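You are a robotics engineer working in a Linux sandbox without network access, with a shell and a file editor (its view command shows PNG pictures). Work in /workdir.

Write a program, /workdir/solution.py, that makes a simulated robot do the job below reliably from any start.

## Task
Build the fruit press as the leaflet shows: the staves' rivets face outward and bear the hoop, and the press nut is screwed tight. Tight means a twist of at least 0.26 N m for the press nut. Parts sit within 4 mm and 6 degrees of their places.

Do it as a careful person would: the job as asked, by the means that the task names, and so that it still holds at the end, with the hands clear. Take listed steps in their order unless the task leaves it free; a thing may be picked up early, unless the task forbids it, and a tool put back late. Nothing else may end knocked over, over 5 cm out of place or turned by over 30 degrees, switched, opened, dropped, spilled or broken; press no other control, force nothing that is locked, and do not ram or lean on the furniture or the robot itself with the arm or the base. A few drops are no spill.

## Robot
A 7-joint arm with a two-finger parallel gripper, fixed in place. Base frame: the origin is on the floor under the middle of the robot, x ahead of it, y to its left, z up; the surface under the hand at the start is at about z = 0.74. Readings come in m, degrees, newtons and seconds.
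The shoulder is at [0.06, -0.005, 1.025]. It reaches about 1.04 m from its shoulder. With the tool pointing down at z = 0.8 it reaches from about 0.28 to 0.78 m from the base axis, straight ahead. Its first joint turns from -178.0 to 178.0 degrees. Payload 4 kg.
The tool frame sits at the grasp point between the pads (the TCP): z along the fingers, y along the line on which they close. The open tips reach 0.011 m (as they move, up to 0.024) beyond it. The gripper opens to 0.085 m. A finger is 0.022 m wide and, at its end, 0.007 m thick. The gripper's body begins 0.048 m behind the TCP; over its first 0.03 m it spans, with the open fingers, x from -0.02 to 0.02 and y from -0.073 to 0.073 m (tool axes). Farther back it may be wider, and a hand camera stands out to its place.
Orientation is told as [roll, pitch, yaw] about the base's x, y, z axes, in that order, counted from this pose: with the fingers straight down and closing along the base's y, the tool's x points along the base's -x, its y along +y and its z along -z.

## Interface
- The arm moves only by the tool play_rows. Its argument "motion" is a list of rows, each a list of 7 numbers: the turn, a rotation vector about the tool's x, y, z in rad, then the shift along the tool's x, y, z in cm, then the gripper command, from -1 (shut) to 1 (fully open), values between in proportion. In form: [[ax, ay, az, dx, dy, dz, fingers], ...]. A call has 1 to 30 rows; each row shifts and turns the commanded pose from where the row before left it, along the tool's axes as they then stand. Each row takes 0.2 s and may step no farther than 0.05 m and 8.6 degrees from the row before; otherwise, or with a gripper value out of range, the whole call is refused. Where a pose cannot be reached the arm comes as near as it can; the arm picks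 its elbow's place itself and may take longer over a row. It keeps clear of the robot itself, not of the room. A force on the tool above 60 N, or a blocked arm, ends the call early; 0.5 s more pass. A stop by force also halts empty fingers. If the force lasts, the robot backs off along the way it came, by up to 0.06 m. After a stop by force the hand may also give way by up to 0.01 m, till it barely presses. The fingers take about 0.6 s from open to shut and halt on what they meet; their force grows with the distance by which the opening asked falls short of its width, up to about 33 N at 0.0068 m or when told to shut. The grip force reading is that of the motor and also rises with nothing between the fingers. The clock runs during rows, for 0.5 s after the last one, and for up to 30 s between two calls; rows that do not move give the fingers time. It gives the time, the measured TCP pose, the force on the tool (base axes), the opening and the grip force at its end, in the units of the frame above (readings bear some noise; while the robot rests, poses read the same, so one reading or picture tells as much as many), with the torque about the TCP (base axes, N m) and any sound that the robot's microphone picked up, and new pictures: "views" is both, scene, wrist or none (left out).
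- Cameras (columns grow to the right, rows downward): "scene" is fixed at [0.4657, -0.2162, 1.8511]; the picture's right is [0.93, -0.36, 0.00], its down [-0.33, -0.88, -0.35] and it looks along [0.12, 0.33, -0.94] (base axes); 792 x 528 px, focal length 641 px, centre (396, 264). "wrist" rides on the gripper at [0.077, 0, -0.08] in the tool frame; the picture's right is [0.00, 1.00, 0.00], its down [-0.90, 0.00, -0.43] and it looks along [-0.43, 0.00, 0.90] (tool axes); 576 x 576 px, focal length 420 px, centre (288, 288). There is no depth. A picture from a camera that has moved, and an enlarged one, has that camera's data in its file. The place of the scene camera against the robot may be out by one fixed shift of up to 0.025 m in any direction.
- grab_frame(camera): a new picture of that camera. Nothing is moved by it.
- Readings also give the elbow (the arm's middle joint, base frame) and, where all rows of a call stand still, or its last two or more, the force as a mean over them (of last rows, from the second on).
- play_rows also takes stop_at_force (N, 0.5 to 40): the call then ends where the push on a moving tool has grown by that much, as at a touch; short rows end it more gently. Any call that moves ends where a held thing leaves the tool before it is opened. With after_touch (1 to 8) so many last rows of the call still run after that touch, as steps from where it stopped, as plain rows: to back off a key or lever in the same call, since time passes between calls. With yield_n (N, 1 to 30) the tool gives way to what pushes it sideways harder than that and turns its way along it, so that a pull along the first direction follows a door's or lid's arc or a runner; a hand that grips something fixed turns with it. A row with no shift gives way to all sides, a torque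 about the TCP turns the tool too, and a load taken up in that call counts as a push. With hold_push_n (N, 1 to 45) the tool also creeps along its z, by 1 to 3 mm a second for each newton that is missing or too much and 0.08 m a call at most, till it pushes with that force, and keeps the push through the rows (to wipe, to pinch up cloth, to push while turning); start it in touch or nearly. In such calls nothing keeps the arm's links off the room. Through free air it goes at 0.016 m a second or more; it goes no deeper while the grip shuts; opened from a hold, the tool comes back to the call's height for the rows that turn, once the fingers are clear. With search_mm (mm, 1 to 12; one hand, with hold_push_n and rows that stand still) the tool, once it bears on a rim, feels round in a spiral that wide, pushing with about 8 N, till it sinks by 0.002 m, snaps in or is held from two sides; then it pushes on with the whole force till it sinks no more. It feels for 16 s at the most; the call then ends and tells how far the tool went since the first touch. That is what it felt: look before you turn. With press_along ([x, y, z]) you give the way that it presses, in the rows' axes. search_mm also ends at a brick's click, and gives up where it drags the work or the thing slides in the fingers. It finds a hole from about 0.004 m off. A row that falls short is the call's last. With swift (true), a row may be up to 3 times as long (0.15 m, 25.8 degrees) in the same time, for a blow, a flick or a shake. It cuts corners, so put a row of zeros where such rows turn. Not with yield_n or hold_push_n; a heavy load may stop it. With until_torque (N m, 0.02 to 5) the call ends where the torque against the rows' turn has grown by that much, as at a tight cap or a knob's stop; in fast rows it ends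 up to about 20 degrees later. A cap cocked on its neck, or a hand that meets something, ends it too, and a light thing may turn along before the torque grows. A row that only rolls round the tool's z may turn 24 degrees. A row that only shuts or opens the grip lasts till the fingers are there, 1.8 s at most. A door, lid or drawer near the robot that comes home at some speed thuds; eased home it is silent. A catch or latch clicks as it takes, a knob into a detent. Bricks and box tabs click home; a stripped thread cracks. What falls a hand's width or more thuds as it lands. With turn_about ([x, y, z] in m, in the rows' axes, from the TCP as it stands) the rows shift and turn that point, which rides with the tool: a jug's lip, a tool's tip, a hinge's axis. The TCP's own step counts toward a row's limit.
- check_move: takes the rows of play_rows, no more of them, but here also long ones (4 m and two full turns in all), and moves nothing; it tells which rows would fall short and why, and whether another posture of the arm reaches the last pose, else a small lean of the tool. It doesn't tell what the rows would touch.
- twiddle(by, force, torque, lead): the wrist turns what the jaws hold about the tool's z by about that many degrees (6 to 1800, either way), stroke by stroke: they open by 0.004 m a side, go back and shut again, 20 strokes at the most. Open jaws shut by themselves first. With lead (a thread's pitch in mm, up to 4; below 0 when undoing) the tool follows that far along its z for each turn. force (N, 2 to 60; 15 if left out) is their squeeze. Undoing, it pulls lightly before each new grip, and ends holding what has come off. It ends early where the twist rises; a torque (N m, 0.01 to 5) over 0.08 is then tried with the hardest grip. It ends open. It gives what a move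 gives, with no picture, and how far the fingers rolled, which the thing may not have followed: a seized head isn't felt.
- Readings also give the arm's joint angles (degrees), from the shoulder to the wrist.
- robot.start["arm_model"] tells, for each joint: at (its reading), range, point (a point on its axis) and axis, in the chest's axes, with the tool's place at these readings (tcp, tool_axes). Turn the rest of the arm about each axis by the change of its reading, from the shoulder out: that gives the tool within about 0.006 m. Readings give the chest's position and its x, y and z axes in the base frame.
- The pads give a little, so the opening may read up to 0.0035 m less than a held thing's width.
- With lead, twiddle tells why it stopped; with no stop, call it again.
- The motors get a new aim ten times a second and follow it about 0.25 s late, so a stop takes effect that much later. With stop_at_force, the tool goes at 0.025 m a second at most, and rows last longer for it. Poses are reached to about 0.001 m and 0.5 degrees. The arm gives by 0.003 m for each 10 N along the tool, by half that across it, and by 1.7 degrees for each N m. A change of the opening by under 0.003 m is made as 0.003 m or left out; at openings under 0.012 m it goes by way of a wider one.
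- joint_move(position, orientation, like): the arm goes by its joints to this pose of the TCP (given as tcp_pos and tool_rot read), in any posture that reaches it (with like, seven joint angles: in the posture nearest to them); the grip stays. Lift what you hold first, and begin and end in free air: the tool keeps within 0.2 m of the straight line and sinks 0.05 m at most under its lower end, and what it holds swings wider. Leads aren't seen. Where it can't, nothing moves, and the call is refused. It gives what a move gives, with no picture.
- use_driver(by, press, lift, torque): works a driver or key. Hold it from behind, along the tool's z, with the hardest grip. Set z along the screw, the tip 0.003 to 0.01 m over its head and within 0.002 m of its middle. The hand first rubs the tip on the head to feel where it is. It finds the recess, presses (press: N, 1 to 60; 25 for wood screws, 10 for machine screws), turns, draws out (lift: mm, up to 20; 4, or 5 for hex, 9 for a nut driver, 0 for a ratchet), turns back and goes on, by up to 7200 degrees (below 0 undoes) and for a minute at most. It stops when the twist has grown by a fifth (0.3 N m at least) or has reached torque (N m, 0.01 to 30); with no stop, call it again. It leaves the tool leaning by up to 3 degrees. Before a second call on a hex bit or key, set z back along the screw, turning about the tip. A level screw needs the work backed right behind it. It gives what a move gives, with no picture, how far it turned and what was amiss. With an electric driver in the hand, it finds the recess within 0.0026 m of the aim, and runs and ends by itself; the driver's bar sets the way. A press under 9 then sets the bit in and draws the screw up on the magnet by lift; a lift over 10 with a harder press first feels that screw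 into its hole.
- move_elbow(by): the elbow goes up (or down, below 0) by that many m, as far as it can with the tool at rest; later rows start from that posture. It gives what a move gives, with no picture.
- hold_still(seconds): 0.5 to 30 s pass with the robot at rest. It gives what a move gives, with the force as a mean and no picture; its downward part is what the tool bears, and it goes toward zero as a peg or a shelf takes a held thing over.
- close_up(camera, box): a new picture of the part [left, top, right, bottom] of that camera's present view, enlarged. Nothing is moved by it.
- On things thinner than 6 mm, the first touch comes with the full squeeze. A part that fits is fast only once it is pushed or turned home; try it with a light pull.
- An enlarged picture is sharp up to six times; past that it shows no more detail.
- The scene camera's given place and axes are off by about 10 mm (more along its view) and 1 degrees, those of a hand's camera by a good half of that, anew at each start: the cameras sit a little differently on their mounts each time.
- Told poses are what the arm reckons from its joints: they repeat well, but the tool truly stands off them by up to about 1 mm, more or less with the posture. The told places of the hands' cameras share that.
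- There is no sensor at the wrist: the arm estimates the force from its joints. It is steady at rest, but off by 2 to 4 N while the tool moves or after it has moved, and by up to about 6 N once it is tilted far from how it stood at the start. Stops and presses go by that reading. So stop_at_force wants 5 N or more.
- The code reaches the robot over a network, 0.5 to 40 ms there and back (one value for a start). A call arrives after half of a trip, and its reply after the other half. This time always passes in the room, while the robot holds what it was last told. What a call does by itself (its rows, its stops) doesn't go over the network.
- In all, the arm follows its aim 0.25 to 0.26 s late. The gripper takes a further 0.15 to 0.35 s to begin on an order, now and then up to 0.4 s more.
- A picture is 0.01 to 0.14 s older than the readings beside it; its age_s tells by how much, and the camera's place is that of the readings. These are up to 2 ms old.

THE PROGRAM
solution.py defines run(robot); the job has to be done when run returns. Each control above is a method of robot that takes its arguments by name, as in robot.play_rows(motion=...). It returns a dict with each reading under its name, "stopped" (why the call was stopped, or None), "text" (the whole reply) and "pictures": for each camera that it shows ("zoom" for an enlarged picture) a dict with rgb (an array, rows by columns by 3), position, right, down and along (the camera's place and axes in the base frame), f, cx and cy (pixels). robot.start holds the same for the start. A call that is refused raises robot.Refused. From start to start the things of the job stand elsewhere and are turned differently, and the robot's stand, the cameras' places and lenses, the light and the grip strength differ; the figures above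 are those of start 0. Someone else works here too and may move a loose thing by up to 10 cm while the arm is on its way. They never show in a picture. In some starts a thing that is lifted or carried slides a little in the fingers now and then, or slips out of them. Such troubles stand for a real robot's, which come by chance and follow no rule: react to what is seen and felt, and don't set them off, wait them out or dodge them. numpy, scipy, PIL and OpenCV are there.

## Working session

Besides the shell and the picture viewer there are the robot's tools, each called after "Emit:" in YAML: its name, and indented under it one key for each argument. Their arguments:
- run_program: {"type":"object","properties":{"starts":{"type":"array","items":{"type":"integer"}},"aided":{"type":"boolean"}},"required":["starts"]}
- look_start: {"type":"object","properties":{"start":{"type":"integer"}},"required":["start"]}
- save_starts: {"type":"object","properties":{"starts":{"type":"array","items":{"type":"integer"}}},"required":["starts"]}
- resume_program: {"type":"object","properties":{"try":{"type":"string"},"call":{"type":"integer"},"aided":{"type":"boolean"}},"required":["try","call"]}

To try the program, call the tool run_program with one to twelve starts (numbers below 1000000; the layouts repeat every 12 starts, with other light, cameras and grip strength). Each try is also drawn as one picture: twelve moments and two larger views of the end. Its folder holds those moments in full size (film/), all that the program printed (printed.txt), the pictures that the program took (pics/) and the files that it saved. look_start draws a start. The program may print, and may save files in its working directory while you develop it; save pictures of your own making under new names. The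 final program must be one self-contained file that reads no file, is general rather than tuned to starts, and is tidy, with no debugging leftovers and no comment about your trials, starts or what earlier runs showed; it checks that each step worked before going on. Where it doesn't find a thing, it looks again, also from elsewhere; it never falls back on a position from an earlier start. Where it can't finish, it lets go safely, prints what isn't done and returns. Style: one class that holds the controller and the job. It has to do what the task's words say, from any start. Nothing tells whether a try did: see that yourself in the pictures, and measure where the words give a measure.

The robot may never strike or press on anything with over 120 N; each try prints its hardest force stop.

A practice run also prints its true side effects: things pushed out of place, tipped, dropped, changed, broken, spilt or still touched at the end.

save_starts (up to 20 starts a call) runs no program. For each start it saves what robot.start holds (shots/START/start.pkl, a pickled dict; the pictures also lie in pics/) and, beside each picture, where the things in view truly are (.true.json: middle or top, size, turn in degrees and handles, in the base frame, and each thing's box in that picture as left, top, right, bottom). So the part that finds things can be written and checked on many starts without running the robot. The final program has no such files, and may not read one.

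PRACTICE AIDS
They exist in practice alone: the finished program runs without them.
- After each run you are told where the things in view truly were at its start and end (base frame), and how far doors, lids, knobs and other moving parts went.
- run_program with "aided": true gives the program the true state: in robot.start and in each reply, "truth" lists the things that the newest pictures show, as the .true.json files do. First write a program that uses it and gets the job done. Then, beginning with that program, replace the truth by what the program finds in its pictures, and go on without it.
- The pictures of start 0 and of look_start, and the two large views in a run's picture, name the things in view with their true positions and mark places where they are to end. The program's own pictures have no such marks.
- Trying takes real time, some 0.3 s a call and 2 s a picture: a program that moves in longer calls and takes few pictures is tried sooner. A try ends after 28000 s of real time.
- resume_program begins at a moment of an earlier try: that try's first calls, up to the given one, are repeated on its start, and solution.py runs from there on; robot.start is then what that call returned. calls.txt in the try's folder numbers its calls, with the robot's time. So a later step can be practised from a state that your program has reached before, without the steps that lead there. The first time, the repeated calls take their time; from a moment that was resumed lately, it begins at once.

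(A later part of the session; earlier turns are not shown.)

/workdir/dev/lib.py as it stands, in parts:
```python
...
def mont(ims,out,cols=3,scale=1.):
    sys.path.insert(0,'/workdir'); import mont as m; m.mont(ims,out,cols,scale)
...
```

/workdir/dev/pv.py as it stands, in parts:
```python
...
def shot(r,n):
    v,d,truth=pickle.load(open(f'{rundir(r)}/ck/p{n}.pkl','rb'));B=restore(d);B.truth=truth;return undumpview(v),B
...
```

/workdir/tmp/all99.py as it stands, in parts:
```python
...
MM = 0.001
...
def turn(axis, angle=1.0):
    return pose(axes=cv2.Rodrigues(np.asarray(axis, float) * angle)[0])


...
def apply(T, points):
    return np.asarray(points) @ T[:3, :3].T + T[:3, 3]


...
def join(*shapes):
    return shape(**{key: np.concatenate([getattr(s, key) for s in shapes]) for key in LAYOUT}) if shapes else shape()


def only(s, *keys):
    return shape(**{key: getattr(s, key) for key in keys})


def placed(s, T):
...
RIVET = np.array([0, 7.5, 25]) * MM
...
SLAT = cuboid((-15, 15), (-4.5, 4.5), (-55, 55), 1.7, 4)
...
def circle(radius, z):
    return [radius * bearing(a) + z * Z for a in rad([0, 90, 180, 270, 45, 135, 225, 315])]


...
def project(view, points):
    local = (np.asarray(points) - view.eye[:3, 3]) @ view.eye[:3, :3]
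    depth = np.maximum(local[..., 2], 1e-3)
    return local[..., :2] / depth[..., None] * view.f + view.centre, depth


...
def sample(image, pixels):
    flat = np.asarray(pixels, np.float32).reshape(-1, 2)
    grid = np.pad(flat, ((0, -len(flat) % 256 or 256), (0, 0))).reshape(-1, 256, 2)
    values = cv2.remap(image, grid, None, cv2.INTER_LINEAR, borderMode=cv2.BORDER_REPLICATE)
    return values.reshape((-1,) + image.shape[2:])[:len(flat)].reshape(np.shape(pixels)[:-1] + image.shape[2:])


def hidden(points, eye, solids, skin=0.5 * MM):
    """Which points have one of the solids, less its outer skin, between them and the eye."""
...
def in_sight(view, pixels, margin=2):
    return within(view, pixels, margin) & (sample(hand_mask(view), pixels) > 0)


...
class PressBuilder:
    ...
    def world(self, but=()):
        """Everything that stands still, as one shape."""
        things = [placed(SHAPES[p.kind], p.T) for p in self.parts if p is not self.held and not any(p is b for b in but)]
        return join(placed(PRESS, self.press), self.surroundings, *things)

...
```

```bash
cd /workdir; cat src/55_plan.py src/60_act.py
```

```text
    # ------------------------------------------------------------ planning

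    def headroom(self, kind, T, cloud):
        """How far a part has to rise from T to be well above what stands close by."""
        skin = apply(T, SHAPES[kind].cloud)
        near = cloud[np.abs(cloud[:, :2] - T[:2, 3]).max(1) < 0.15]
        close = np.isfinite(cKDTree(skin[::3, :2]).query(near[:, :2], distance_upper_bound=0.04)[0])
        return max(0.045, near[close, 2].max(initial=0) + 0.024 - skin[:, 2].min())

    def site(self, kind, T, cloud, name, cost=0.0, entry=0.0, lifts=None):
        """A place where a part lies or may be put. entry is how far above it the part first meets what guides it."""
        far = np.linalg.norm(cloud[:, :2] - T[:2, 3], axis=1)
        cloud = cloud[far < np.interp(cloud[:, 2] - self.press[2, 3], (-0.03, 0.1), (0.2, 0.5))]
        lifts = lifts or [Z * self.headroom(kind, T, cloud)]
        return Record(kind=kind, T=T, name=name, cost=cost, entry=entry, lifts=lifts, cloud=cloud, known={})

    def things_near(self, part):
        return [placed(PRESS, self.press)] + [placed(SHAPES[p.kind], p.T) for p in self.parts if p is not part and apart(p.T, part.T)[0] < 0.22]

    def source(self, part, T):
        """The site from which a loose part is taken if it lies at T; None if it cannot be lifted there."""
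        cloud, first = self.world([part]).cloud, way_out(part.kind, T, self.things_near(part))
        if first is None:
            return None
        rise = self.headroom(part.kind, shift(*first) @ T, cloud) - 0.012
        return self.site(part.kind, T, cloud, 'source', lifts=[first, first + rise * Z])

    def vacant(self, part, T, margin):
        """Whether the part could come down to T without touching a loose part."""
        loose = [p for p in self.parts if p is not part and not p.fitted and apart(p.T, T)[0] < 0.3]
        solids = join(*[placed(SHAPES[p.kind], p.T) for p in loose])
        return all(gap_between(part.kind, shift(z=z) @ T, solids) > margin for z in (0, 0.02, 0.04, 0.07, 0.1))

    def seats(self, kind):
        """The places of a kind of part in the press; those of the blocks follow the plate's pegs."""
        yaws = [heading(self.press[:3, :3].T @ p.T[:3, 0]) for p in self.parts if p.kind == 'plate' and p.fitted and kind == 'block']
        return seats_of(kind, self.press @ turn(Z, sum(yaws)))

    def goal_sites(self, part):
        """The free places of a part in the press, in each way that it may be turned there."""
        kind, cloud, sites = part.kind, self.world([part]).cloud, []
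        taken = [p.T[:3, 3] for p in self.parts if p.fitted and p.kind == kind and p is not part]
        for T in self.seats(kind):
            others = np.linalg.norm(np.reshape(taken, (-1, 3)) - T[:3, 3], axis=1)
            if others.min(initial=1) > 0.015 and self.vacant(part, T, MM):
                site = self.site(kind, T, cloud, 'press', entry=(SEATS[kind][1] - SEATS[kind][0]) * MM + underside(kind, T))
                site.T = shift(z=5 * MM * (kind == 'washer')) @ T
                sites += [Record(**{**vars(site), 'T': site.T @ R, 'cost': 0.3 * (R[2, 2] * part.T[2, 2] < -0.5)}) for R in likenesses(kind)]
        return sites

    def rack_sites(self, part):
        """The free slots of the racks, for a stave with its rivet end up."""
        cloud, sites = self.world([part]).cloud, []
        for x, y in RACK_SLOTS:
            T = self.press @ shift(x * MM, y * MM, BOARD + 55 * MM)
            if self.vacant(part, T, 6 * MM):
                site = self.site('stave', T, cloud, 'rack', entry=RACK_TOP - BOARD)
                sites += [site, Record(**{**vars(site), 'T': T @ turn(Z, np.pi)})]
        return sites

    def flat_sites(self, part, attitudes, margin=0.008):
        """Roomy spots on the bare board or table, in easy reach, for a part in each of the attitudes and turned all round."""
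        kind, cloud, sites = part.kind, self.world([part]).cloud, []
        spots = apply(self.press, [(x, y, 0) for x in steps(0.52, 0.02) for y in steps(0.2, 0.02) + 0.06])
        spots[:, 2] = ground(self.press, spots)
        obstacles = cKDTree(cloud[:, :2])
        for R, k in itertools.product(attitudes, range(12)):
            R = turn(Z, k * np.pi / 6) @ R
            outline_points = apply(R, SHAPES[kind].cloud)[::len(SHAPES[kind].cloud) // 30, :2]
            room = obstacles.query(spots[:, None, :2] + outline_points, distance_upper_bound=0.1)[0].min(1)
            awkward = np.abs(np.linalg.norm(spots[:, :2], axis=1) - 0.56) / 0.2 + 3 * np.exp(-room / 0.025) + (spots[:, 2] < self.press[2, 3] + BOARD) * 0.3
            for i in peaks(spots, (room > margin) / (1 + awkward), 0.12, 3):
                sites.append(self.site(kind, pose(spots[i] + Z * (underside(kind, R) + 3 * MM)) @ R, cloud, 'flat', 0.5 * awkward[i]))
        return sites

    def rough_costs(self, site, poses):
        """For many grasps at once, a lower bound of what it costs to use them at a site."""
        tools = site.T @ poses
        leans = np.arccos(np.clip(-tools[:, 2, 2], -1, 1))
        reach = np.linalg.norm(tools[:, :3, 3] - self.arm.lengths[2] * tools[:, :3, 2] - self.arm.shoulder, axis=1)
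        steepest = rad(4) if (site.kind, site.name) == ('press nut', 'press') else STEEPEST
        return np.where((leans < steepest) & (reach < 0.985 * sum(self.arm.lengths[:2])), site.cost + (leans / rad(65)) ** 2, np.inf)

    def access(self, site, grasp, width):
        """How deep a grasp may go at a site with a wide and with a narrow gap, and what reaching there costs."""
        T = site.T @ grasp
        key = (np.rint(T * 2000).astype(int).tobytes(), width)
        if key not in site.known:
            site.known[key] = self.try_access(site, T, width) or (-1, -1, np.inf)
        return site.known[key]

    def try_access(self, site, T, width):
        span = apply(T, hand_corners(width))
        margin = 0.3 * MM if site.kind == 'washer' else 1.5 * MM
        depth = ((span[:, 2] - ground(self.press, span) - margin) / -T[2, 2]).min()
        local = apply(inv(T), site.cloud)
        heights, local = site.cloud[local[:, 2] > -0.3, 2], local[local[:, 2] > -0.3]
        narrow = min(depth, free_depth(local, width, NARROW_GAP))
        if narrow < DEPTHS[0]:
            return None
        there = T @ shift(z=min(narrow, 0.015))
        reached = [posture(self.arm, P) for P in (there, there @ shift(z=-STANDOFF), shift(*site.lifts[-1]) @ there)]
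        if any(q is None or effort(q, reached[0][0]) > 1.2 for q, _ in reached):
            return None
        _, elbow, wrist = forward(self.arm, reached[0][0])
        forearm = shape(drums=np.r_[(elbow + wrist) / 2, unit(elbow - wrist), self.arm.lengths[1] / 2 + 0.04, 0.06])
        if distances(site.cloud[site.cloud[:, 2] > wrist[2] - 0.08], forearm).min(initial=1) < 0.01:
            return None
        above = local[heights > span[:, 2].min() - 0.03]
        for a, b in zip([np.zeros(3)] + site.lifts, site.lifts):
            for share in spread(0, 1, 0.009 / np.linalg.norm(b - a))[1:]:
                narrow = min(narrow, free_depth(above - (a + share * (b - a)) @ T[:3, :3], width, NARROW_GAP))
        cost = 0.5 * max(strain for _, strain in reached)
        if site.entry:
            cost += min(self.blindness(site, T @ shift(z=min(narrow, 0.008)), width) / (0.5 * MM), 6)
        return min(narrow, free_depth(local, width, WIDE_GAP)), narrow, cost

    def blindness(self, site, tool, width):
        """How far out the wrist camera may be about where the held part's foot is, just before it enters its guide."""
        raised = shift(z=site.entry + 7 * MM)
        tool, T = raised @ tool, raised @ site.T
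        view = Record(eye=tool @ self.mount, f=self.focal * 288, centre=np.full(2, 288), size=np.full(2, 576), hand=placed(hand_in_view(width), tool))
        fitted = join(*[placed(only(SHAPES[p.kind], 'boxes'), p.T) for p in self.parts if p.fitted])
        t = trace(placed(only(body_of(site.kind), 'wire', 'rods', 'balls', 'boxes', 'drums'), T), view, fitted)

        def slides(points):
            return np.stack(np.broadcast_arrays(np.cross(tool[:3, 1], points - tool[:3, 3]), tool[:3, 0], tool[:3, 2]), -2)

        J = dot(slides(t.points), ways_across(view, t)[:, None])
        foot = slides(T[:3, 3] - Z * underside(site.kind, T))[:, :2]
        return np.sqrt(np.trace(foot.T @ np.linalg.inv(J.T @ J / (0.5 * MM) ** 2 + np.diag(np.array([0.1, 0.005, 0.005]) ** -2)) @ foot))

    def transfer(self, source, targets, ceiling, onward=None, grasps=None):
        """The cheapest way, below the ceiling, to take a part from its source to one of the targets with one grasp.

        onward(target) is the cost of going on from there."""
        grasps, later = grasps or grasps_of(source.kind), {}
        least = grasps.costs.min(1)
        bounds = np.array([least + self.rough_costs(source, grasps.poses) + self.rough_costs(t, grasps.poses) for t in targets]).reshape(-1, len(least))
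        queue = [(bounds[t, g], 0, t, g) for t, g in zip(*np.nonzero(bounds < ceiling))]
        heapq.heapify(queue)
        while queue:
            cost, stage, t, g = heapq.heappop(queue)
            if cost > ceiling:
                break
            wide, narrow, extra = self.access(source, grasps.poses[g], grasps.widths[g])
            limit = 1.0
            if stage:
                _, limit, more = self.access(targets[t], grasps.poses[g], grasps.widths[g])
                extra += more
            holds = grasps.costs[g] + np.where(DEPTHS <= wide, 0, 0.6) + np.where(DEPTHS <= min(narrow, limit), 0, np.inf)
            depth = DEPTHS[np.argmin(holds)]
            if stage == 3 or (stage == 2 and onward is None):
                return Record(source=source, target=targets[t], grasp=grasps.poses[g] @ shift(z=depth), width=grasps.widths[g],
                              gap=WIDE_GAP if depth <= wide else NARROW_GAP, cost=cost)
            if stage == 2:
                later[t] = later[t] if t in later else onward(targets[t])
                extra += later[t]
            cost = bounds[t, g] - least[g] + holds.min() + extra
            if cost < ceiling:
                heapq.heappush(queue, (cost, stage + 1, t, g))
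        return None

    def upright_sites(self, part):
        """Places where a part can wait, the right way up, for a better grasp."""
        if part.kind == 'stave':
            return self.rack_sites(part)
        return self.flat_sites(part, [UPSIDE_DOWN if part.T[2, 2] < 0 and part.kind not in ONE_WAY_UP else np.eye(4)])

    def lying_sites(self, part):
        return self.flat_sites(part, LYING.get(part.kind, []))

    def onward(self, targets, ceiling, otherwise=np.inf):
        """A function that tells what it costs to go on from a site to the best of the targets."""
        def cost(site):
            T = shift(z=-3 * MM * (site.name == 'flat')) @ site.T
            move = self.transfer(Record(**{**vars(site), 'T': T, 'cost': 0.0}), targets, ceiling)
            return 0.25 * move.cost if move else otherwise
        return cost

    def drag_for(self, part):
        """A short slide under the fingertips after which a part can be grasped."""
        things, cloud, spots = self.things_near(part), self.world([part]).cloud, self.flat_sites(part, [pose(axes=part.T[:3, :3])])
        for far, k in itertools.product((0.007, 0.014, 0.028, 0.05, 0.1, 0.16), range(8)):
            slide = far * bearing(heading(part.T[:3, 2]) + k * np.pi / 4)
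            if not passable(part.kind, part.T, things, [unit(slide) * d for d in spread(0, far + 2 * MM, 7 * MM)]):
                continue
            after = self.source(part, shift(*slide) @ part.T)
            if after and (self.transfer(after, spots, 5.5) or self.transfer(after, spots, 5.5, grasps=rough_grasps(part.kind, after.T))):
                site = self.site(part.kind, part.T, cloud, 'drag', lifts=[slide])
                for T in pressing_poses(part.kind, part.T):
                    if (self.try_access(site, T, 0.0) or (0, 0))[1] > 1.5 * MM:
                        return Record(part=part, tool=T, slide=slide, way='drag')
        return None

    def next_move(self, parts):
        """The best move that brings one of the parts nearer to its place; None if there is none."""
        options = []
        for part in sorted(parts, key=lambda p: (p.setbacks // 2, not guided(p.kind, inv(self.press) @ p.T), -p.T[2, 3])):
            source = self.source(part, part.T)
            sites = [functools.cache(functools.partial(f, part)) for f in (self.goal_sites, self.upright_sites, self.lying_sites)]
            options += [(part, source, sites)] if source else []
        for stages in (((0, 4.0), (1, 4.5)), ((2, 5.5),), ((0, 8.0), (1, 8.0), (2, 9.0))):
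            for (part, source, sites), (stage, ceiling) in itertools.product(options, stages):
                onward = self.onward(sites[stage - 1](), stages[0][1] - 1.5 * (len(stages) < 2)) if stage else None
                move = (stage or part.sure) and self.transfer(source, sites[stage](), ceiling, onward)
                if move:
                    return Record(**vars(move), part=part, way='firm')
        for part, source, sites in options:
            spots = self.flat_sites(part, [pose(axes=part.T[:3, :3])], 0.02)
            move = self.transfer(source, spots, 12.0, self.onward(sites[1](), 4.0, 1.5), rough_grasps(part.kind, part.T))
            if move:
                return Record(**vars(move), part=part, way='rough')
        return next(filter(None, map(self.drag_for, parts)), None)

    # ------------------------------------------------------------ handling

    def in_place(self, part):
        """Whether a part sits in one of its places in the press."""
        if part.kind == 'press nut':
            return False
        return any(apart(part.T, T)[0] < 3.2 * MM and min(apart(part.T, T @ R)[1] for R in likenesses(part.kind, 120)) < rad(5)
                   for T in seats_of(part.kind, self.press))

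    def confirm(self, part, view):
        """Fits a part to a close view; raises if it is not where it was known to be."""
        blockers = self.world([part])
        give = (0.05,) * 3 + (0.002,) * 3 if part.views else (0.004, 0.004, 0.02) + (0.0004, 0.0004, 0.0002)
        T, _ = fit(body_of(part.kind), part.T, [view] + part.views[:6], (2, 1.2, 0.8), blockers, give)
        part.credit = edge_credit(part.kind, T, [view], blockers)
        if part.credit < 0.36:
            self.lose(part)
            raise RuntimeError(f'the {part.kind} is not where it was')
        part.T = T

    def measure_hold(self, view):
        """Finds how the held part sits between the fingers, where it may have slid or turned."""
        part, back, pivot = self.held, inv(view.tool), shift(z=0.012)
        own = Record(**{**vars(view), 'eye': self.mount, 'hand': placed(view.hand, back)})
        blockers = placed(only(self.world(), 'boxes', 'drums'), back)
        s = placed(body_of(part.kind), inv(pivot) @ part.in_hand)
        slides = twist_grid(ry=rad(steps(20, 2)), x=steps(0.012, 0.0015), z=steps(0.015, 0.0015))
        options = []
        for start, bonus in ((pivot, 0.1), (best_of(s, pivot, [own], slides, 1.0 * MM, blockers)[0], 0)):
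            T, _ = fit(s, start, [own], (2, 1.2, 0.8, 0.6), blockers, (0.002, 0.012, 0.002, 0.0008, 0.0001, 0.0008), 1e-6)
            T = T @ inv(pivot) @ part.in_hand
            options.append((edge_credit(part.kind, T, [own], blockers) + bonus, T))
        part.credit, part.in_hand = max(options, key=lambda option: option[0])

    def check_grip(self):
        """Raises if the held part has left the fingers."""
        part = self.held
        part.T = self.tool @ part.in_hand
        if self.reading['width'] < part.width - 5 * MM or self.reading['width'] < 0.4 * part.width:
            self.lose(part)
            raise RuntimeError(f'the {part.kind} has slipped out of the fingers')

    def withdraw(self):
        """Draws the open hand back along its axis."""
        self.inch(self.tool @ shift(z=-0.02), 0.007)
        self.glide(self.aim @ shift(z=0.02 - STANDOFF))

    def pick(self, move):
        """Takes a part and lifts it clear."""
        part, planned = move.part, move.part.T
        self.set_opening(move.width + 2 * move.gap)
        self.travel(part.T @ move.grasp @ shift(z=-STANDOFF))
        self.confirm(part, self.snap())
        if apart(part.T @ move.grasp, planned @ move.grasp)[0] > 2.5 * MM:
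            raise RuntimeError(f'the {part.kind} lies a little off where it was seen')
        T = part.T @ move.grasp
        self.inch(T @ shift(z=-0.03), 0.02)
        self.inch(T @ shift(z=-0.008), 0.005, 8)
        self.inch(T, 0.002, 6)
        off = twist_between(np.eye(4), inv(T) @ self.tool)
        if off[5] < -3 * MM:
            self.withdraw()
            self.lose(part)
            raise RuntimeError(f'the fingers met something on their way to the {part.kind}')
        self.grip(0)
        part.width = move.width if move.way == 'firm' else 8 * MM
        if not part.width - 4.5 * MM < self.reading['width'] < move.width + 2.5 * MM:
            self.grip(move.width + 2 * move.gap)
            self.withdraw()
            self.lose(part)
            raise RuntimeError(f'the fingers did not close on the {part.kind} as they should')
        self.held, part.views, part.fitted = part, [], False
        part.in_hand = inv(move.grasp @ nudged(np.eye(4), off * (0, 1, 0, 1, 0, 1)))
        start = self.tool
        self.inch(shift(*move.source.lifts[0]) @ start, 0.004, 20)
        self.check_grip()
        self.inch(shift(*move.source.lifts[-1]) @ start, 0.012)
        self.check_grip()

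    def sight(self, site, view):
        """The site's pose as the view shows it, going by the socket, slot, pegs or spindle that is to take the part."""
        held = self.held
        guides = join(placed(PRESS, self.press), *[placed(SHAPES[p.kind], p.T) for p in self.parts if p.fitted])
        mouth = site.T[:3, 3] + Z * (site.entry - underside(held.kind, site.T))
        guides.wire = guides.wire[np.linalg.norm(guides.wire[:, :3] - mouth, axis=1) < 0.11]
        blockers = join(placed(SHAPES[held.kind], view.tool @ held.in_hand), *[placed(SHAPES[p.kind], p.T) for p in self.parts if not p.fitted and p is not held])
        T, _ = fit(placed(guides, shift(*-mouth)), shift(*mouth), [view], (1.5, 1.0, 0.7), blockers, (1e-5,) * 3 + (0.0004, 0.0004, 0.0001), 1e-6)
        return shift(*T[:3, 3] - mouth) @ site.T

    def bring(self, T, height, step, force=None):
        """Moves the held part to this height above the pose T; returns the height at which it then is."""
        self.inch(shift(z=height) @ T @ inv(self.held.in_hand), step, force)
        self.check_grip()
        return self.held.T[2, 3] - T[2, 3]

    def insert(self, site):
        """Lowers the held part into its socket or slot or onto its spindle or pegs, feeling round if it does not go in."""
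        toward = unit((self.tool @ self.mount)[:3, 2] * (1, 1, 0) + 1e-6 * X)
        self.bring(site.T, site.entry + 0.022, 0.015)
        for along, across in PROBES:
            self.bring(site.T, site.entry + 0.007, 0.005, 8)
            view = self.snap()
            self.measure_hold(view)
            T = shift(*(along * toward + across * np.cross(Z, toward)) * MM) @ self.sight(site, view)
            inside = max(site.entry - 0.009, 0.002)
            legs = ((site.entry + 0.0045, 0.002), (site.entry + 0.002, 0.002), (inside, 0.001))
            if all(self.bring(T, height, step, 6) < height + 2.5 * MM for height, step in legs):
                break
        else:
            return False
        T = shift(*(self.held.T[:3, 3] - T[:3, 3]) * (0.5, 0.5, 0)) @ T
        for force in (10, 14, 18):
            if self.held.T[2, 3] - T[2, 3] > 0.007:
                self.bring(T, 0.004, 0.005, force)
        return self.bring(T, -0.003, 0.001, 7) < 3 * MM

    def release(self):
        part, self.held = self.held, None
        self.grip(self.reading['width'] + 2 * NARROW_GAP + 2 * MM)
        self.withdraw()
        return part

    def put(self, site, firm=True):
        """Carries the held part to a site and leaves it there; returns False, still holding it, if it does not go in."""
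        part = self.held
        hover = shift(*site.lifts[-1]) @ site.T
        self.travel(hover @ inv(part.in_hand))
        self.check_grip()
        if firm:
            self.measure_hold(self.snap())
        if site.entry:
            if not self.insert(site):
                self.bring(hover, 0, 0.008)
                return False
        elif self.bring(site.T, 0.012, 0.01) > 0:
            self.bring(site.T, -0.007, 0.0015, 5)
        part.T = shift(z=-{'flat': 3, 'press': 5 * (part.kind == 'washer')}.get(site.name, 0) * MM) @ site.T
        self.release()
        if not firm:
            self.lose(part)
            return True
        view = self.snap()
        self.confirm(part, view)
        if not part.sure:
            part.T, part.sure = find_rivet(part.T, [view], self.world([part]))
        part.fitted = self.in_place(part)
        return True

    def drag(self, move):
        """Slides a part along the ground under the shut fingertips."""
        self.set_opening(0)
        self.travel(move.tool @ shift(z=-STANDOFF))
        self.confirm(move.part, self.snap())
        self.inch(move.tool @ shift(z=-0.008), 0.02)
        self.inch(move.tool @ shift(z=0.006), 0.001, 6)
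        self.play(between(self.aim, shift(*move.slide) @ self.aim, 0.003), free=False, stop_at_force=20)
        self.withdraw()
        move.part.T = shift(*move.slide) @ move.part.T
        self.lose(move.part)

    def make(self, move):
        if move.way == 'drag':
            return self.drag(move)
        self.pick(move)
        if not self.put(move.target, move.way == 'firm'):
            raise RuntimeError(f'the {move.part.kind} does not go in')
```

```bash
cd /workdir; cat dev/harness.py dev/t1.py dev/res.sh dev/pv.py dev/build.py dev/lib.py dev/p1.py dev/both.sh
```

```text
import time,pickle,traceback,os
def dumpview(v): return dict(rgb=v.rgb,f=v.f,centre=v.centre,eye=v.eye,tool=getattr(v,'tool',None),hand=vars(v.hand),grey=v.grey)
def undumpview(v):
    w=make_view(dict(rgb=v['rgb'],f=v['f'],cx=v['centre'][0]+.5,cy=v['centre'][1]+.5),v['eye'],Record(**v['hand']),v['grey']);w.tool=v['tool'];return w
class Spy:
    def __init__(s,robot,n=0): s.robot=robot;s.start=robot.start;s.Refused=robot.Refused;s.n=n;s.pics=0;s.truth=[]
    def __getattr__(s,name):
        def f(**k):
            t0=time.time();r=getattr(s.robot,name)(**k);s.n+=1;SPENT[name]=SPENT.get(name,0)+time.time()-t0
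            if r.get('truth'): s.truth=r['truth']
            if r.get('pictures'): s.pics+=1
            if name=='play_rows':
                LOG(f"   #{s.n} r{len(k['motion'])} {' '.join(f'{a[:6]}={b}' for a,b in k.items() if a!='motion')} t{r['clock']} F{r['wrist_force']} Mz{r['moment'][2]} w{r['width']*1000:.1f} z{r['tcp_pos'][2]} {(r['stopped'] or '')[:70]} {r.get('sound') or ''}")
            return r
        return f
def LOG(*a):
    with open('log.txt','a') as f: print(*a,file=f)
def mm(v): return np.round(np.asarray(v)*1000,1).tolist()
def dtw(A,B):
    t=twist_between(A,B);return f'{np.round(np.degrees(t[:3]),1).tolist()} {mm(t[3:])}'
class Dev(PressBuilder):
    def light_state(s):
        d={k:v for k,v in vars(s).items() if k not in('robot','views','reading')}
        d['reading']={k:v for k,v in s.reading.items() if k not in('pictures','truth')}
        d['parts']=[Record(**{**vars(p),'views':[],'is_held':p is s.held}) for p in s.parts];d['missing']=[Record(**{**vars(p),'views':[]}) for p in s.missing];d['held']=None
        d['surroundings']=shape(cloud=s.surroundings.cloud.astype(np.float32))
        return d
    def checkpoint(s,tag=''):
        d=s.light_state();os.makedirs('ck',exist_ok=True)
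        for p,q in zip(s.parts,d['parts']):
            for v in p.views[:6]:
                if not hasattr(v,'file'):
                    v.file=os.path.abspath(f'ck/v{s.robot.n}_{id(v)}.pkl');pickle.dump(dumpview(v),open(v.file,'wb'))
                q.views.append(v.file)
        d['n']=s.robot.n;pickle.dump(d,open(f'ck/{s.robot.n}.pkl','wb'));LOG(f'CHECKPOINT {s.robot.n} {tag} clock {s.reading["clock"]} real {time.time()-T0:.0f} cpu {time.process_time():.0f} { {k[:4]:round(v) for k,v in SPENT.items()} }')
    def snap(s,box=None):
        v=super().snap(box)
        if s.parts and KEEP:
            os.makedirs('ck',exist_ok=True);d=s.light_state();d['surroundings']=shape();pickle.dump((dumpview(v),d,s.robot.truth),open(f'ck/p{s.robot.n}.pkl','wb'))
        return v
    def confirm(s,part,view):
        T=part.T
        try: super().confirm(part,view)
        finally: LOG(f'  p{s.robot.n} confirm {part.kind} credit {part.credit:.2f} {dtw(T,part.T)}')
    def measure_hold(s,view):
        T=s.held.in_hand;super().measure_hold(view);LOG(f'  p{s.robot.n} hold credit {s.held.credit:.2f} {dtw(T,s.held.in_hand)}')
    def sight(s,site,view):
        T=super().sight(site,view);LOG(f'  p{s.robot.n} sight {mm(T[:3,3]-site.T[:3,3])}');return T
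    def bring(s,T,height,step,force=None):
        h=super().bring(T,height,step,force);LOG(f'  bring {height*1000:.1f} -> {dtw(T,s.held.T)}');return h
    def take_stock(s,views,centre,reach):
        n=[p for p in s.parts];super().take_stock(views,centre,reach)
        LOG(f'  stock {len(views)} views; new',[(p.kind[:5],round(float(p.credit),2),np.round(1000*apply(inv(s.press),p.T[:3,3])).astype(int).tolist(),int(p.sure),int(p.fitted)) for p in s.parts if not any(p is q for q in n)],'lacking',{k:v for k,v in s.lacking().items() if v})
    def make(s,m):
        if m.way=='drag': t=f"drag {mm(m.slide)} l{np.degrees(lean(-m.tool[:3,2])):.0f}"
        else:
            a,b=m.part.T@m.grasp,m.target.T@m.grasp
            t=f"{m.part.kind}>{m.target.name} {m.way} c{m.cost:.1f} w{m.width*1000:.0f} g{m.gap*1000:.0f} l{np.degrees(lean(-a[:3,2])):.0f}/{np.degrees(lean(-b[:3,2])):.0f} sure {m.part.sure} to {mm(apply(inv(s.press),m.target.T[:3,3]))}"
        s.checkpoint();LOG('MOVE',t,'from',mm(apply(inv(s.press),m.part.T[:3,3])))
        try: super().make(m)
        except RuntimeError as e: LOG('TROUBLE',s.robot.n,e);raise
def restore(d,robot=None):
    B=Dev.__new__(Dev);B.__dict__.update(d);B.views=[];B.robot=robot;B.surroundings=shape(cloud=B.surroundings.cloud.astype(float))
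    cache={}
    for p in B.parts:
        for f in p.views:
            if f not in cache: cache[f]=undumpview(pickle.load(open(f,'rb')));cache[f].file=f
        p.views=[cache[f] for f in p.views]
        if p.is_held: B.held=p
    return B
def begin(robot,path=None):
    if path is None: return Dev(Spy(robot))
    d=pickle.load(open(path,'rb'));return restore(d,Spy(robot,d['n']))
SPENT={};T0=time.time();KEEP=True
def run(robot):
    B=begin(robot);B.locate_press();B.survey();B.checkpoint('surveyed')
    for _ in range(4):
        kind=next(k for k in COUNTS if any(p.kind==k and not p.fitted for p in B.parts))
        try: B.make(B.next_move([p for p in B.parts if p.kind==kind and not p.fitted]))
        except RuntimeError as e: print(e);break
    B.checkpoint('end')
# res.sh RUN CALL MOVES : build a dev solution that resumes from a checkpoint
cd /workdir; d=$(ls -d runs/$1*); 
cat > tmp/t_res.py <<EOT
def run(robot):
    B=begin(robot,'/workdir/$d/ck/$2.pkl')
    for _ in range($3):
        kind=next(k for k in COUNTS if any(p.kind==k and not p.fitted for p in B.parts))
        try: B.make(B.next_move([p for p in B.parts if p.kind==kind and not p.fitted]))
        except RuntimeError as e: print(e);break
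    B.checkpoint('end')
EOT
python3 dev/build.py 99 dev/harness.py tmp/t_res.py; echo $d
from lib import *
load('99');exec(open('/workdir/dev/harness.py').read());LOG=lambda *a:None
import glob
def rundir(r): return glob.glob(f'/workdir/runs/{int(r):03d}_*')[0] if str(r).isdigit() else glob.glob(f'/workdir/runs/{r}*')[0]
def shot(r,n):
    v,d,truth=pickle.load(open(f'{rundir(r)}/ck/p{n}.pkl','rb'));B=restore(d);B.truth=truth;return undumpview(v),B
def overlay(v,shapes,k=1.0,blockers=None):
    im=cv2.resize(v.rgb,None,fx=k,fy=k,interpolation=cv2.INTER_CUBIC)
    for j,s in enumerate(shapes):
        if not len(s.wire):continue
        t=trace(s,v,blockers)
        for p in t.pixels: cv2.circle(im,tuple(int((x+.5)*k*16-8) for x in p),14,[(0,255,0),(0,128,255),(255,0,255),(255,255,0)][j%4],-1,cv2.LINE_AA,4)
    return im
if __name__=='__main__':
    ims=[]
    for n in sys.argv[2:]:
        v,B=shot(sys.argv[1],n)
        H=placed(SHAPES[B.held.kind],v.tool@B.held.in_hand) if B.held else shape()
        im=overlay(v,[join(*[placed(SHAPES[p.kind],p.T) for p in B.parts if p is not B.held]),placed(PRESS,B.press),H],1.0,join(B.world(),H));cv2.putText(im,n,(5,20),0,.7,(255,255,255),2);ims.append(im)
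    mont(ims,'/workdir/tmp/pv.png',min(3,len(ims)))
import glob,sys
upto=sys.argv[1] if len(sys.argv)>1 else '99'
txt=''.join(open(f).read() for f in sorted(glob.glob('/workdir/src/*.py')) if f.split('/')[-1][:2]<=upto)
for extra in sys.argv[2:]: txt+='\n'+open(extra).read()
compile(txt,'solution.py','exec')
open('/workdir/solution.py','w').write(txt)
import glob,pickle,sys,time
def load(upto='99'):
    g=sys._getframe(1).f_globals
    import os
    txt=''.join(open(f).read() for f in sorted(glob.glob('/workdir/src/*.py')) if f.split('/')[-1][:2]<=upto)
    f=f'/workdir/tmp/all{upto}.py';open(f+str(os.getpid()),'w').write(txt);os.replace(f+str(os.getpid()),f)
    exec(compile(txt,f,'exec'),g)
def mont(ims,out,cols=3,scale=1.):
    sys.path.insert(0,'/workdir'); import mont as m; m.mont(ims,out,cols,scale)
def dataset(path):
    g=sys._getframe(1).f_globals
    import numpy as np
    d=pickle.load(open(path if isinstance(path,str) else f'/workdir/data/s{path}.pkl','rb'))
    d['views']=[undump(v,g) for v in d['views']]
    return g['Record'](**d)
def undump(v,g):
    view=g['make_view'](dict(rgb=v['rgb'],f=v['f'],cx=v['centre'][0]+.5,cy=v['centre'][1]+.5),v['eye'],g['Record'](**v['hand']))
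    view.tool=v['tool'];return view
NAMES={'press stave':'stave','pressing block':'block','press hoop':'hoop','pressing plate':'plate','brass washer':'washer'}
def truths(d):
    import numpy as np
    return [(NAMES.get(t['name'],t['name']),np.array(t['centre']),t) for t in d.truth]
def crops(views,point,radius,shapes=(),n=6,size=280,blockers=None):
    g=sys._getframe(1).f_globals;import numpy as np,cv2
    out=[]
    for v in g['showing'](views,point,n):
        px,dep=g['project'](v,point);k=size/(2*radius*v.f/dep)
        M=np.array([[k,0,size/2-k*px[0]],[0,k,size/2-k*px[1]]])
        im=cv2.warpAffine(v.rgb,M,(size,size),flags=cv2.INTER_CUBIC)
        for j,s in enumerate(shapes):
            t=g['trace'](s,v,blockers)
            for p in t.pixels: cv2.circle(im,tuple(int(x*16) for x in M@np.r_[p,1]),14,[(0,255,0),(0,128,255),(255,0,255),(255,255,0)][j%4],-1,cv2.LINE_AA,4)
        out.append(im)
    return out+[np.zeros((size,size,3),np.uint8)]*(n-len(out))
from lib import *
load('55')
def offline(s):
    d=pickle.load(open(f'/workdir/data/s{s}.pkl','rb'))
    B=PressBuilder(Record(start=pickle.load(open(f'/workdir/shots/{s}/start.pkl','rb'))))
    B.press,B.mount=d['press'],d['mount'];B.surroundings=shape(cloud=pickle.load(open(f'/workdir/data/b{s}.pkl','rb')))
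    B.parts=[Record(**p,setbacks=0) for p in pickle.load(open(f'/workdir/data/f{s}.pkl','rb'))]
    return B
def tell(B,m):
    if m.way=='drag': return f"drag {np.round(m.slide*1000)} l{np.degrees(lean(-m.tool[:3,2])):.0f}"
    a,b=m.part.T@m.grasp,m.target.T@m.grasp
    return f"{m.part.kind[:5]}>{m.target.name}{'' if m.way=='firm' else ' ROUGH'} c{m.cost:.1f} w{m.width*1000:.0f} g{m.gap*1000:.0f} l{np.degrees(lean(-a[:3,2])):.0f}/{np.degrees(lean(-b[:3,2])):.0f}"+('S' if m.source.lifts[0][2]<.99*np.linalg.norm(m.source.lifts[0]) else '')
if __name__=='__main__':
  for s in map(int,sys.argv[1:]):
    B=offline(s);out=[];n=0;t0=time.time()
    for kind in COUNTS:
        for _ in range(45):
            todo=[p for p in B.parts if p.kind==kind and not p.fitted]
            if not todo: break
            t=time.time();m=B.next_move(todo)
            if not m:
                out.append(f'!!!{kind} x{len(todo)} {[(i,round(float(np.hypot(*p.T[:2,3])),2)) for i,p in enumerate(B.parts) if any(p is q for q in todo)]} {time.time()-t:.0f}s')
                for p,T in zip(todo,seats_of(kind,B.press)):p.T=T;p.fitted=True
                break
            n+=1
            if m.way!='firm' or m.cost>4 or time.time()-t>9: out.append(f"#{[p is m.part for p in B.parts].index(True)} "+tell(B,m)+f' {time.time()-t:.0f}s')
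            if m.way=='drag': m.part.T=shift(*m.slide)@m.part.T;continue
            m.part.T=m.target.T;m.part.fitted=m.target.name=='press';m.part.sure=True
            if m.target.name=='flat':
                T=m.part.T
                if m.way=='rough' and kind=='stave':
                    R=LYING['stave'][int(T[2,1]<0)];R=turn(Z,heading(T[:3,2])-heading(R[:3,2]))@R
                    m.part.T=pose((*T[:2,3],ground(B.press,T[:3,3])+underside(kind,R)))@R
                else: m.part.T=shift(z=-.003)@T
    print(s,n,f'{time.time()-t0:.0f}s',' | '.join(out),flush=True)
export OMP_NUM_THREADS=1 OPENBLAS_NUM_THREADS=1
python3 $1 0 1 2 3 4 5 > ../tmp/o1 2>&1 & python3 $1 6 7 8 9 10 11 > ../tmp/o2 2>&1; wait; cat ../tmp/o1 ../tmp/o2
```

```bash
cd /workdir; free -m; nproc; ls runs/ | tail -8; ls runs/013_start7/ck | tr '\n' ' '; grep -v '^   #' runs/013_start7/log.txt | cut -c1-170 | tail -60
```

```text
               total        used        free      shared  buff/cache   available
Mem:            3984         310        3708          13         179        3674
Swap:              0           0           0
2
008_start7
008_start8
008_start9
009_start11
010_start7
011_start7
012_start7
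013_start7
187.pkl 215.pkl 240.pkl 265.pkl 290.pkl p191.pkl p201.pkl p205.pkl p215.pkl p218.pkl p227.pkl p231.pkl p240.pkl p243.pkl p252.pkl p256.pkl p265.pkl p268.pkl p277.pkl p281.pkl p290.pkl CHECKPOINT 187  clock 253.0 real 135 cpu 2 {}
MOVE stave>press firm c1.9 w9 g7 l30/30 sure True to [36.1, 49.8, 33.0] from [-473.0, 92.2, -14.2]
  p191 confirm stave credit 0.74 [-0.0, 0.0, -0.1] [0.1, -0.0, 0.1]
  p201 hold credit 0.86 [-0.0, 0.4, 0.0] [-0.1, 0.0, -0.8]
  bring 44.0 -> [0.3, 0.2, -0.1] [-0.3, 0.9, 44.1]
  bring 29.0 -> [-0.1, -0.2, -0.1] [0.4, -1.0, 28.9]
  p205 hold credit 0.87 [-0.0, 0.0, -0.0] [0.1, -0.0, -0.2]
  p205 sight [0.0, -0.1, -0.1]
  bring 26.5 -> [0.1, 0.2, 0.0] [0.0, 0.5, 26.7]
  bring 24.0 -> [-0.1, -0.2, 0.1] [-0.4, -0.7, 23.7]
  bring 13.0 -> [-0.1, -0.2, 0.1] [0.4, -0.2, 12.4]
  bring 4.0 -> [0.1, 0.2, 0.0] [0.1, 0.0, 3.7]
  bring -3.0 -> [0.0, 0.1, -0.0] [0.5, 0.4, 1.0]
  p215 confirm stave credit 0.64 [-0.0, 0.0, 0.2] [0.1, -0.0, 0.0]
CHECKPOINT 215  clock 301.1 real 194 cpu 5 {'play': 50, 'hold': 4, 'grab': 3}
MOVE stave>rack firm c3.1 w30 g7 l47/60 sure False to [-273.0, 95.0, -3.0] from [-237.8, 77.7, -37.9]
  p218 confirm stave credit 0.51 [0.1, 0.1, -0.0] [-0.2, 0.3, -0.5]
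  p227 hold credit 0.92 [0.0, -0.4, 0.1] [-0.4, 0.0, 0.4]
  bring 38.0 -> [-0.0, -0.3, 0.1] [-0.5, -0.2, 37.9]
  bring 23.0 -> [0.2, 0.2, 0.0] [0.0, 0.8, 23.1]
  p231 hold credit 0.92 [0.0, -0.0, 0.0] [-0.1, -0.0, 0.1]
  p231 sight [-0.4, -0.3, -0.0]
  bring 20.5 -> [0.0, -0.2, 0.1] [0.0, -0.3, 20.6]
  bring 18.0 -> [0.1, -0.2, 0.1] [0.1, 0.0, 18.1]
  bring 7.0 -> [-0.2, 0.4, -0.3] [0.4, 0.1, 6.7]
  bring -3.0 -> [0.0, -0.2, -0.0] [0.5, 0.5, -1.0]
  p240 confirm stave credit 0.76 [-0.0, 0.0, 0.3] [0.0, 0.1, 0.0]
CHECKPOINT 240  clock 340.8 real 241 cpu 8 {'play': 89, 'hold': 6, 'grab': 5}
MOVE stave>rack firm c1.3 w30 g7 l15/15 sure False to [-161.0, 5.0, -3.0] from [-273.1, 95.1, -3.0]
  p243 confirm stave credit 0.76 [-0.0, -0.0, 0.5] [0.5, -0.0, 0.0]
  p252 hold credit 0.89 [0.1, -0.1, 0.0] [-0.1, -0.1, -0.1]
  bring 38.0 -> [-0.1, -0.1, 0.1] [0.3, 0.4, 38.5]
  bring 23.0 -> [-0.1, -0.0, 0.0] [-0.2, -0.6, 22.8]
  p256 hold credit 0.88 [0.1, -0.0, 0.0] [0.2, -0.1, -0.2]
  p256 sight [-0.1, 0.1, 0.0]
  bring 20.5 -> [-0.1, 0.0, 0.1] [0.3, 0.4, 20.6]
  bring 18.0 -> [-0.1, 0.0, -0.3] [-0.1, -0.5, 18.0]
  bring 7.0 -> [-0.1, 0.0, 0.1] [0.7, 0.2, 6.4]
  bring -3.0 -> [0.1, -0.2, 0.1] [0.5, 0.3, -0.0]
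  p265 confirm stave credit 0.77 [-0.1, -0.0, 0.3] [0.3, 0.4, -0.0]
CHECKPOINT 265  clock 374.3 real 286 cpu 10 {'play': 126, 'hold': 10, 'grab': 7}
MOVE stave>rack firm c2.7 w30 g7 l25/60 sure True to [-273.0, 95.0, -3.0] from [-215.9, -116.3, -48.7]
  p268 confirm stave credit 0.85 [0.0, 0.0, -0.0] [0.0, 0.1, -0.0]
  p277 hold credit 0.93 [-0.0, -0.4, -0.0] [-0.8, -0.0, 0.6]
  bring 38.0 -> [0.1, -0.1, 0.1] [0.2, -0.2, 38.6]
  bring 23.0 -> [0.1, -0.1, 0.1] [-0.0, 1.0, 22.8]
  p281 hold credit 0.94 [-0.0, 0.0, -0.0] [-0.1, 0.0, 0.2]
  p281 sight [-0.5, 0.0, 0.0]
  bring 20.5 -> [-0.2, 0.4, -0.3] [-0.3, -0.6, 20.8]
  bring 18.0 -> [0.2, 0.2, -0.3] [-0.1, 0.1, 17.9]
  bring 7.0 -> [0.1, -0.1, 0.1] [0.1, 0.5, 6.2]
  bring -3.0 -> [0.2, -0.2, 0.1] [-0.2, -0.9, -0.6]
  p290 confirm stave credit 0.75 [-0.0, -0.1, -0.0] [-0.2, -0.1, -0.1]
CHECKPOINT 290 end clock 415.0 real 335 cpu 10 {'play': 169, 'hold': 14, 'grab': 10}
```

```bash
cd /workdir/dev; cat > r1.py <<'EOF'
from pv import *
FL=[np.eye(4), turn(Z, np.pi), turn(X, np.pi), turn(Y, np.pi)]
ims=[]
for n in (191,215,218,240,243,265,268,290):
    v,B=shot(13,n)
    # the stave nearest the tool
    part=min([p for p in B.parts if p.kind=='stave'],key=lambda p:np.linalg.norm(p.T[:3,3]-apply(v.tool,[0,0,.085])))
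    T=part.T;heads=np.array([apply(T@f,RIVET+MM*Y) for f in FL])
    solids=join(only(B.world([part]),'boxes','drums'),placed(only(SLAT,'boxes'),T))
    px,dep=project(v,heads);r,g,b=(sample(v.light,px)-v.grey).T
    seen=in_sight(v,px)&~hidden(heads,v.eye[:3,3],solids,-1.5*MM)
    seen2=in_sight(v,px)&~hidden(heads,v.eye[:3,3],solids,0)
    print(n,part.sure,seen.astype(int),seen2.astype(int),'g',g.round(2),'r-g',(r-g).round(2),dep.round(2))
    im=v.rgb.copy()
    for k,p in enumerate(px): cv2.circle(im,tuple(int(x) for x in p),3,(0,255,0) if seen[k] else (255,0,0),1);cv2.putText(im,str(k),tuple(int(x)+5 for x in p),0,.4,(255,255,0))
    ims.append(im)
mont(ims,'/workdir/tmp/pv.png',4,.85)
EOF
python3 r1.py
```

```text
191 True [1 1 1 1] [1 1 1 1] g [-1.13  0.25  0.21  0.1 ] r-g [0.03 0.18 0.19 0.16] [0.19 0.19 0.22 0.22]
215 True [1 1 1 1] [1 1 1 1] g [-0.96 -1.47 -1.24 -0.91] r-g [0.04 0.97 0.24 0.38] [0.19 0.19 0.22 0.22]
218 False [0 1 1 0] [0 1 1 0] g [0.23 0.37 0.38 0.36] r-g [0.16 0.17 0.19 0.19] [0.18 0.17 0.21 0.22]
240 False [0 1 1 0] [0 1 1 0] g [-0.25 -0.26 -0.4  -0.29] r-g [0.25 0.24 0.21 0.24] [0.17 0.16 0.2  0.21]
243 False [1 0 0 1] [1 0 0 1] g [-0.04  0.1  -0.03 -0.89] r-g [0.21 0.16 0.21 0.02] [0.17 0.17 0.22 0.22]
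265 False [1 0 0 1] [1 0 0 1] g [-0.02  0.1  -0.03 -0.91] r-g [0.19 0.16 0.19 0.02] [0.17 0.17 0.22 0.22]
268 True [0 1 1 0] [0 1 1 0] g [0.15 0.16 0.27 0.13] r-g [0.21 0.18 0.17 0.15] [0.16 0.15 0.19 0.2 ]
290 True [0 1 1 0] [0 1 1 0] g [-0.16 -0.12 -0.25 -0.11] r-g [0.25 0.22 0.22 0.22] [0.16 0.15 0.19 0.2 ]
```

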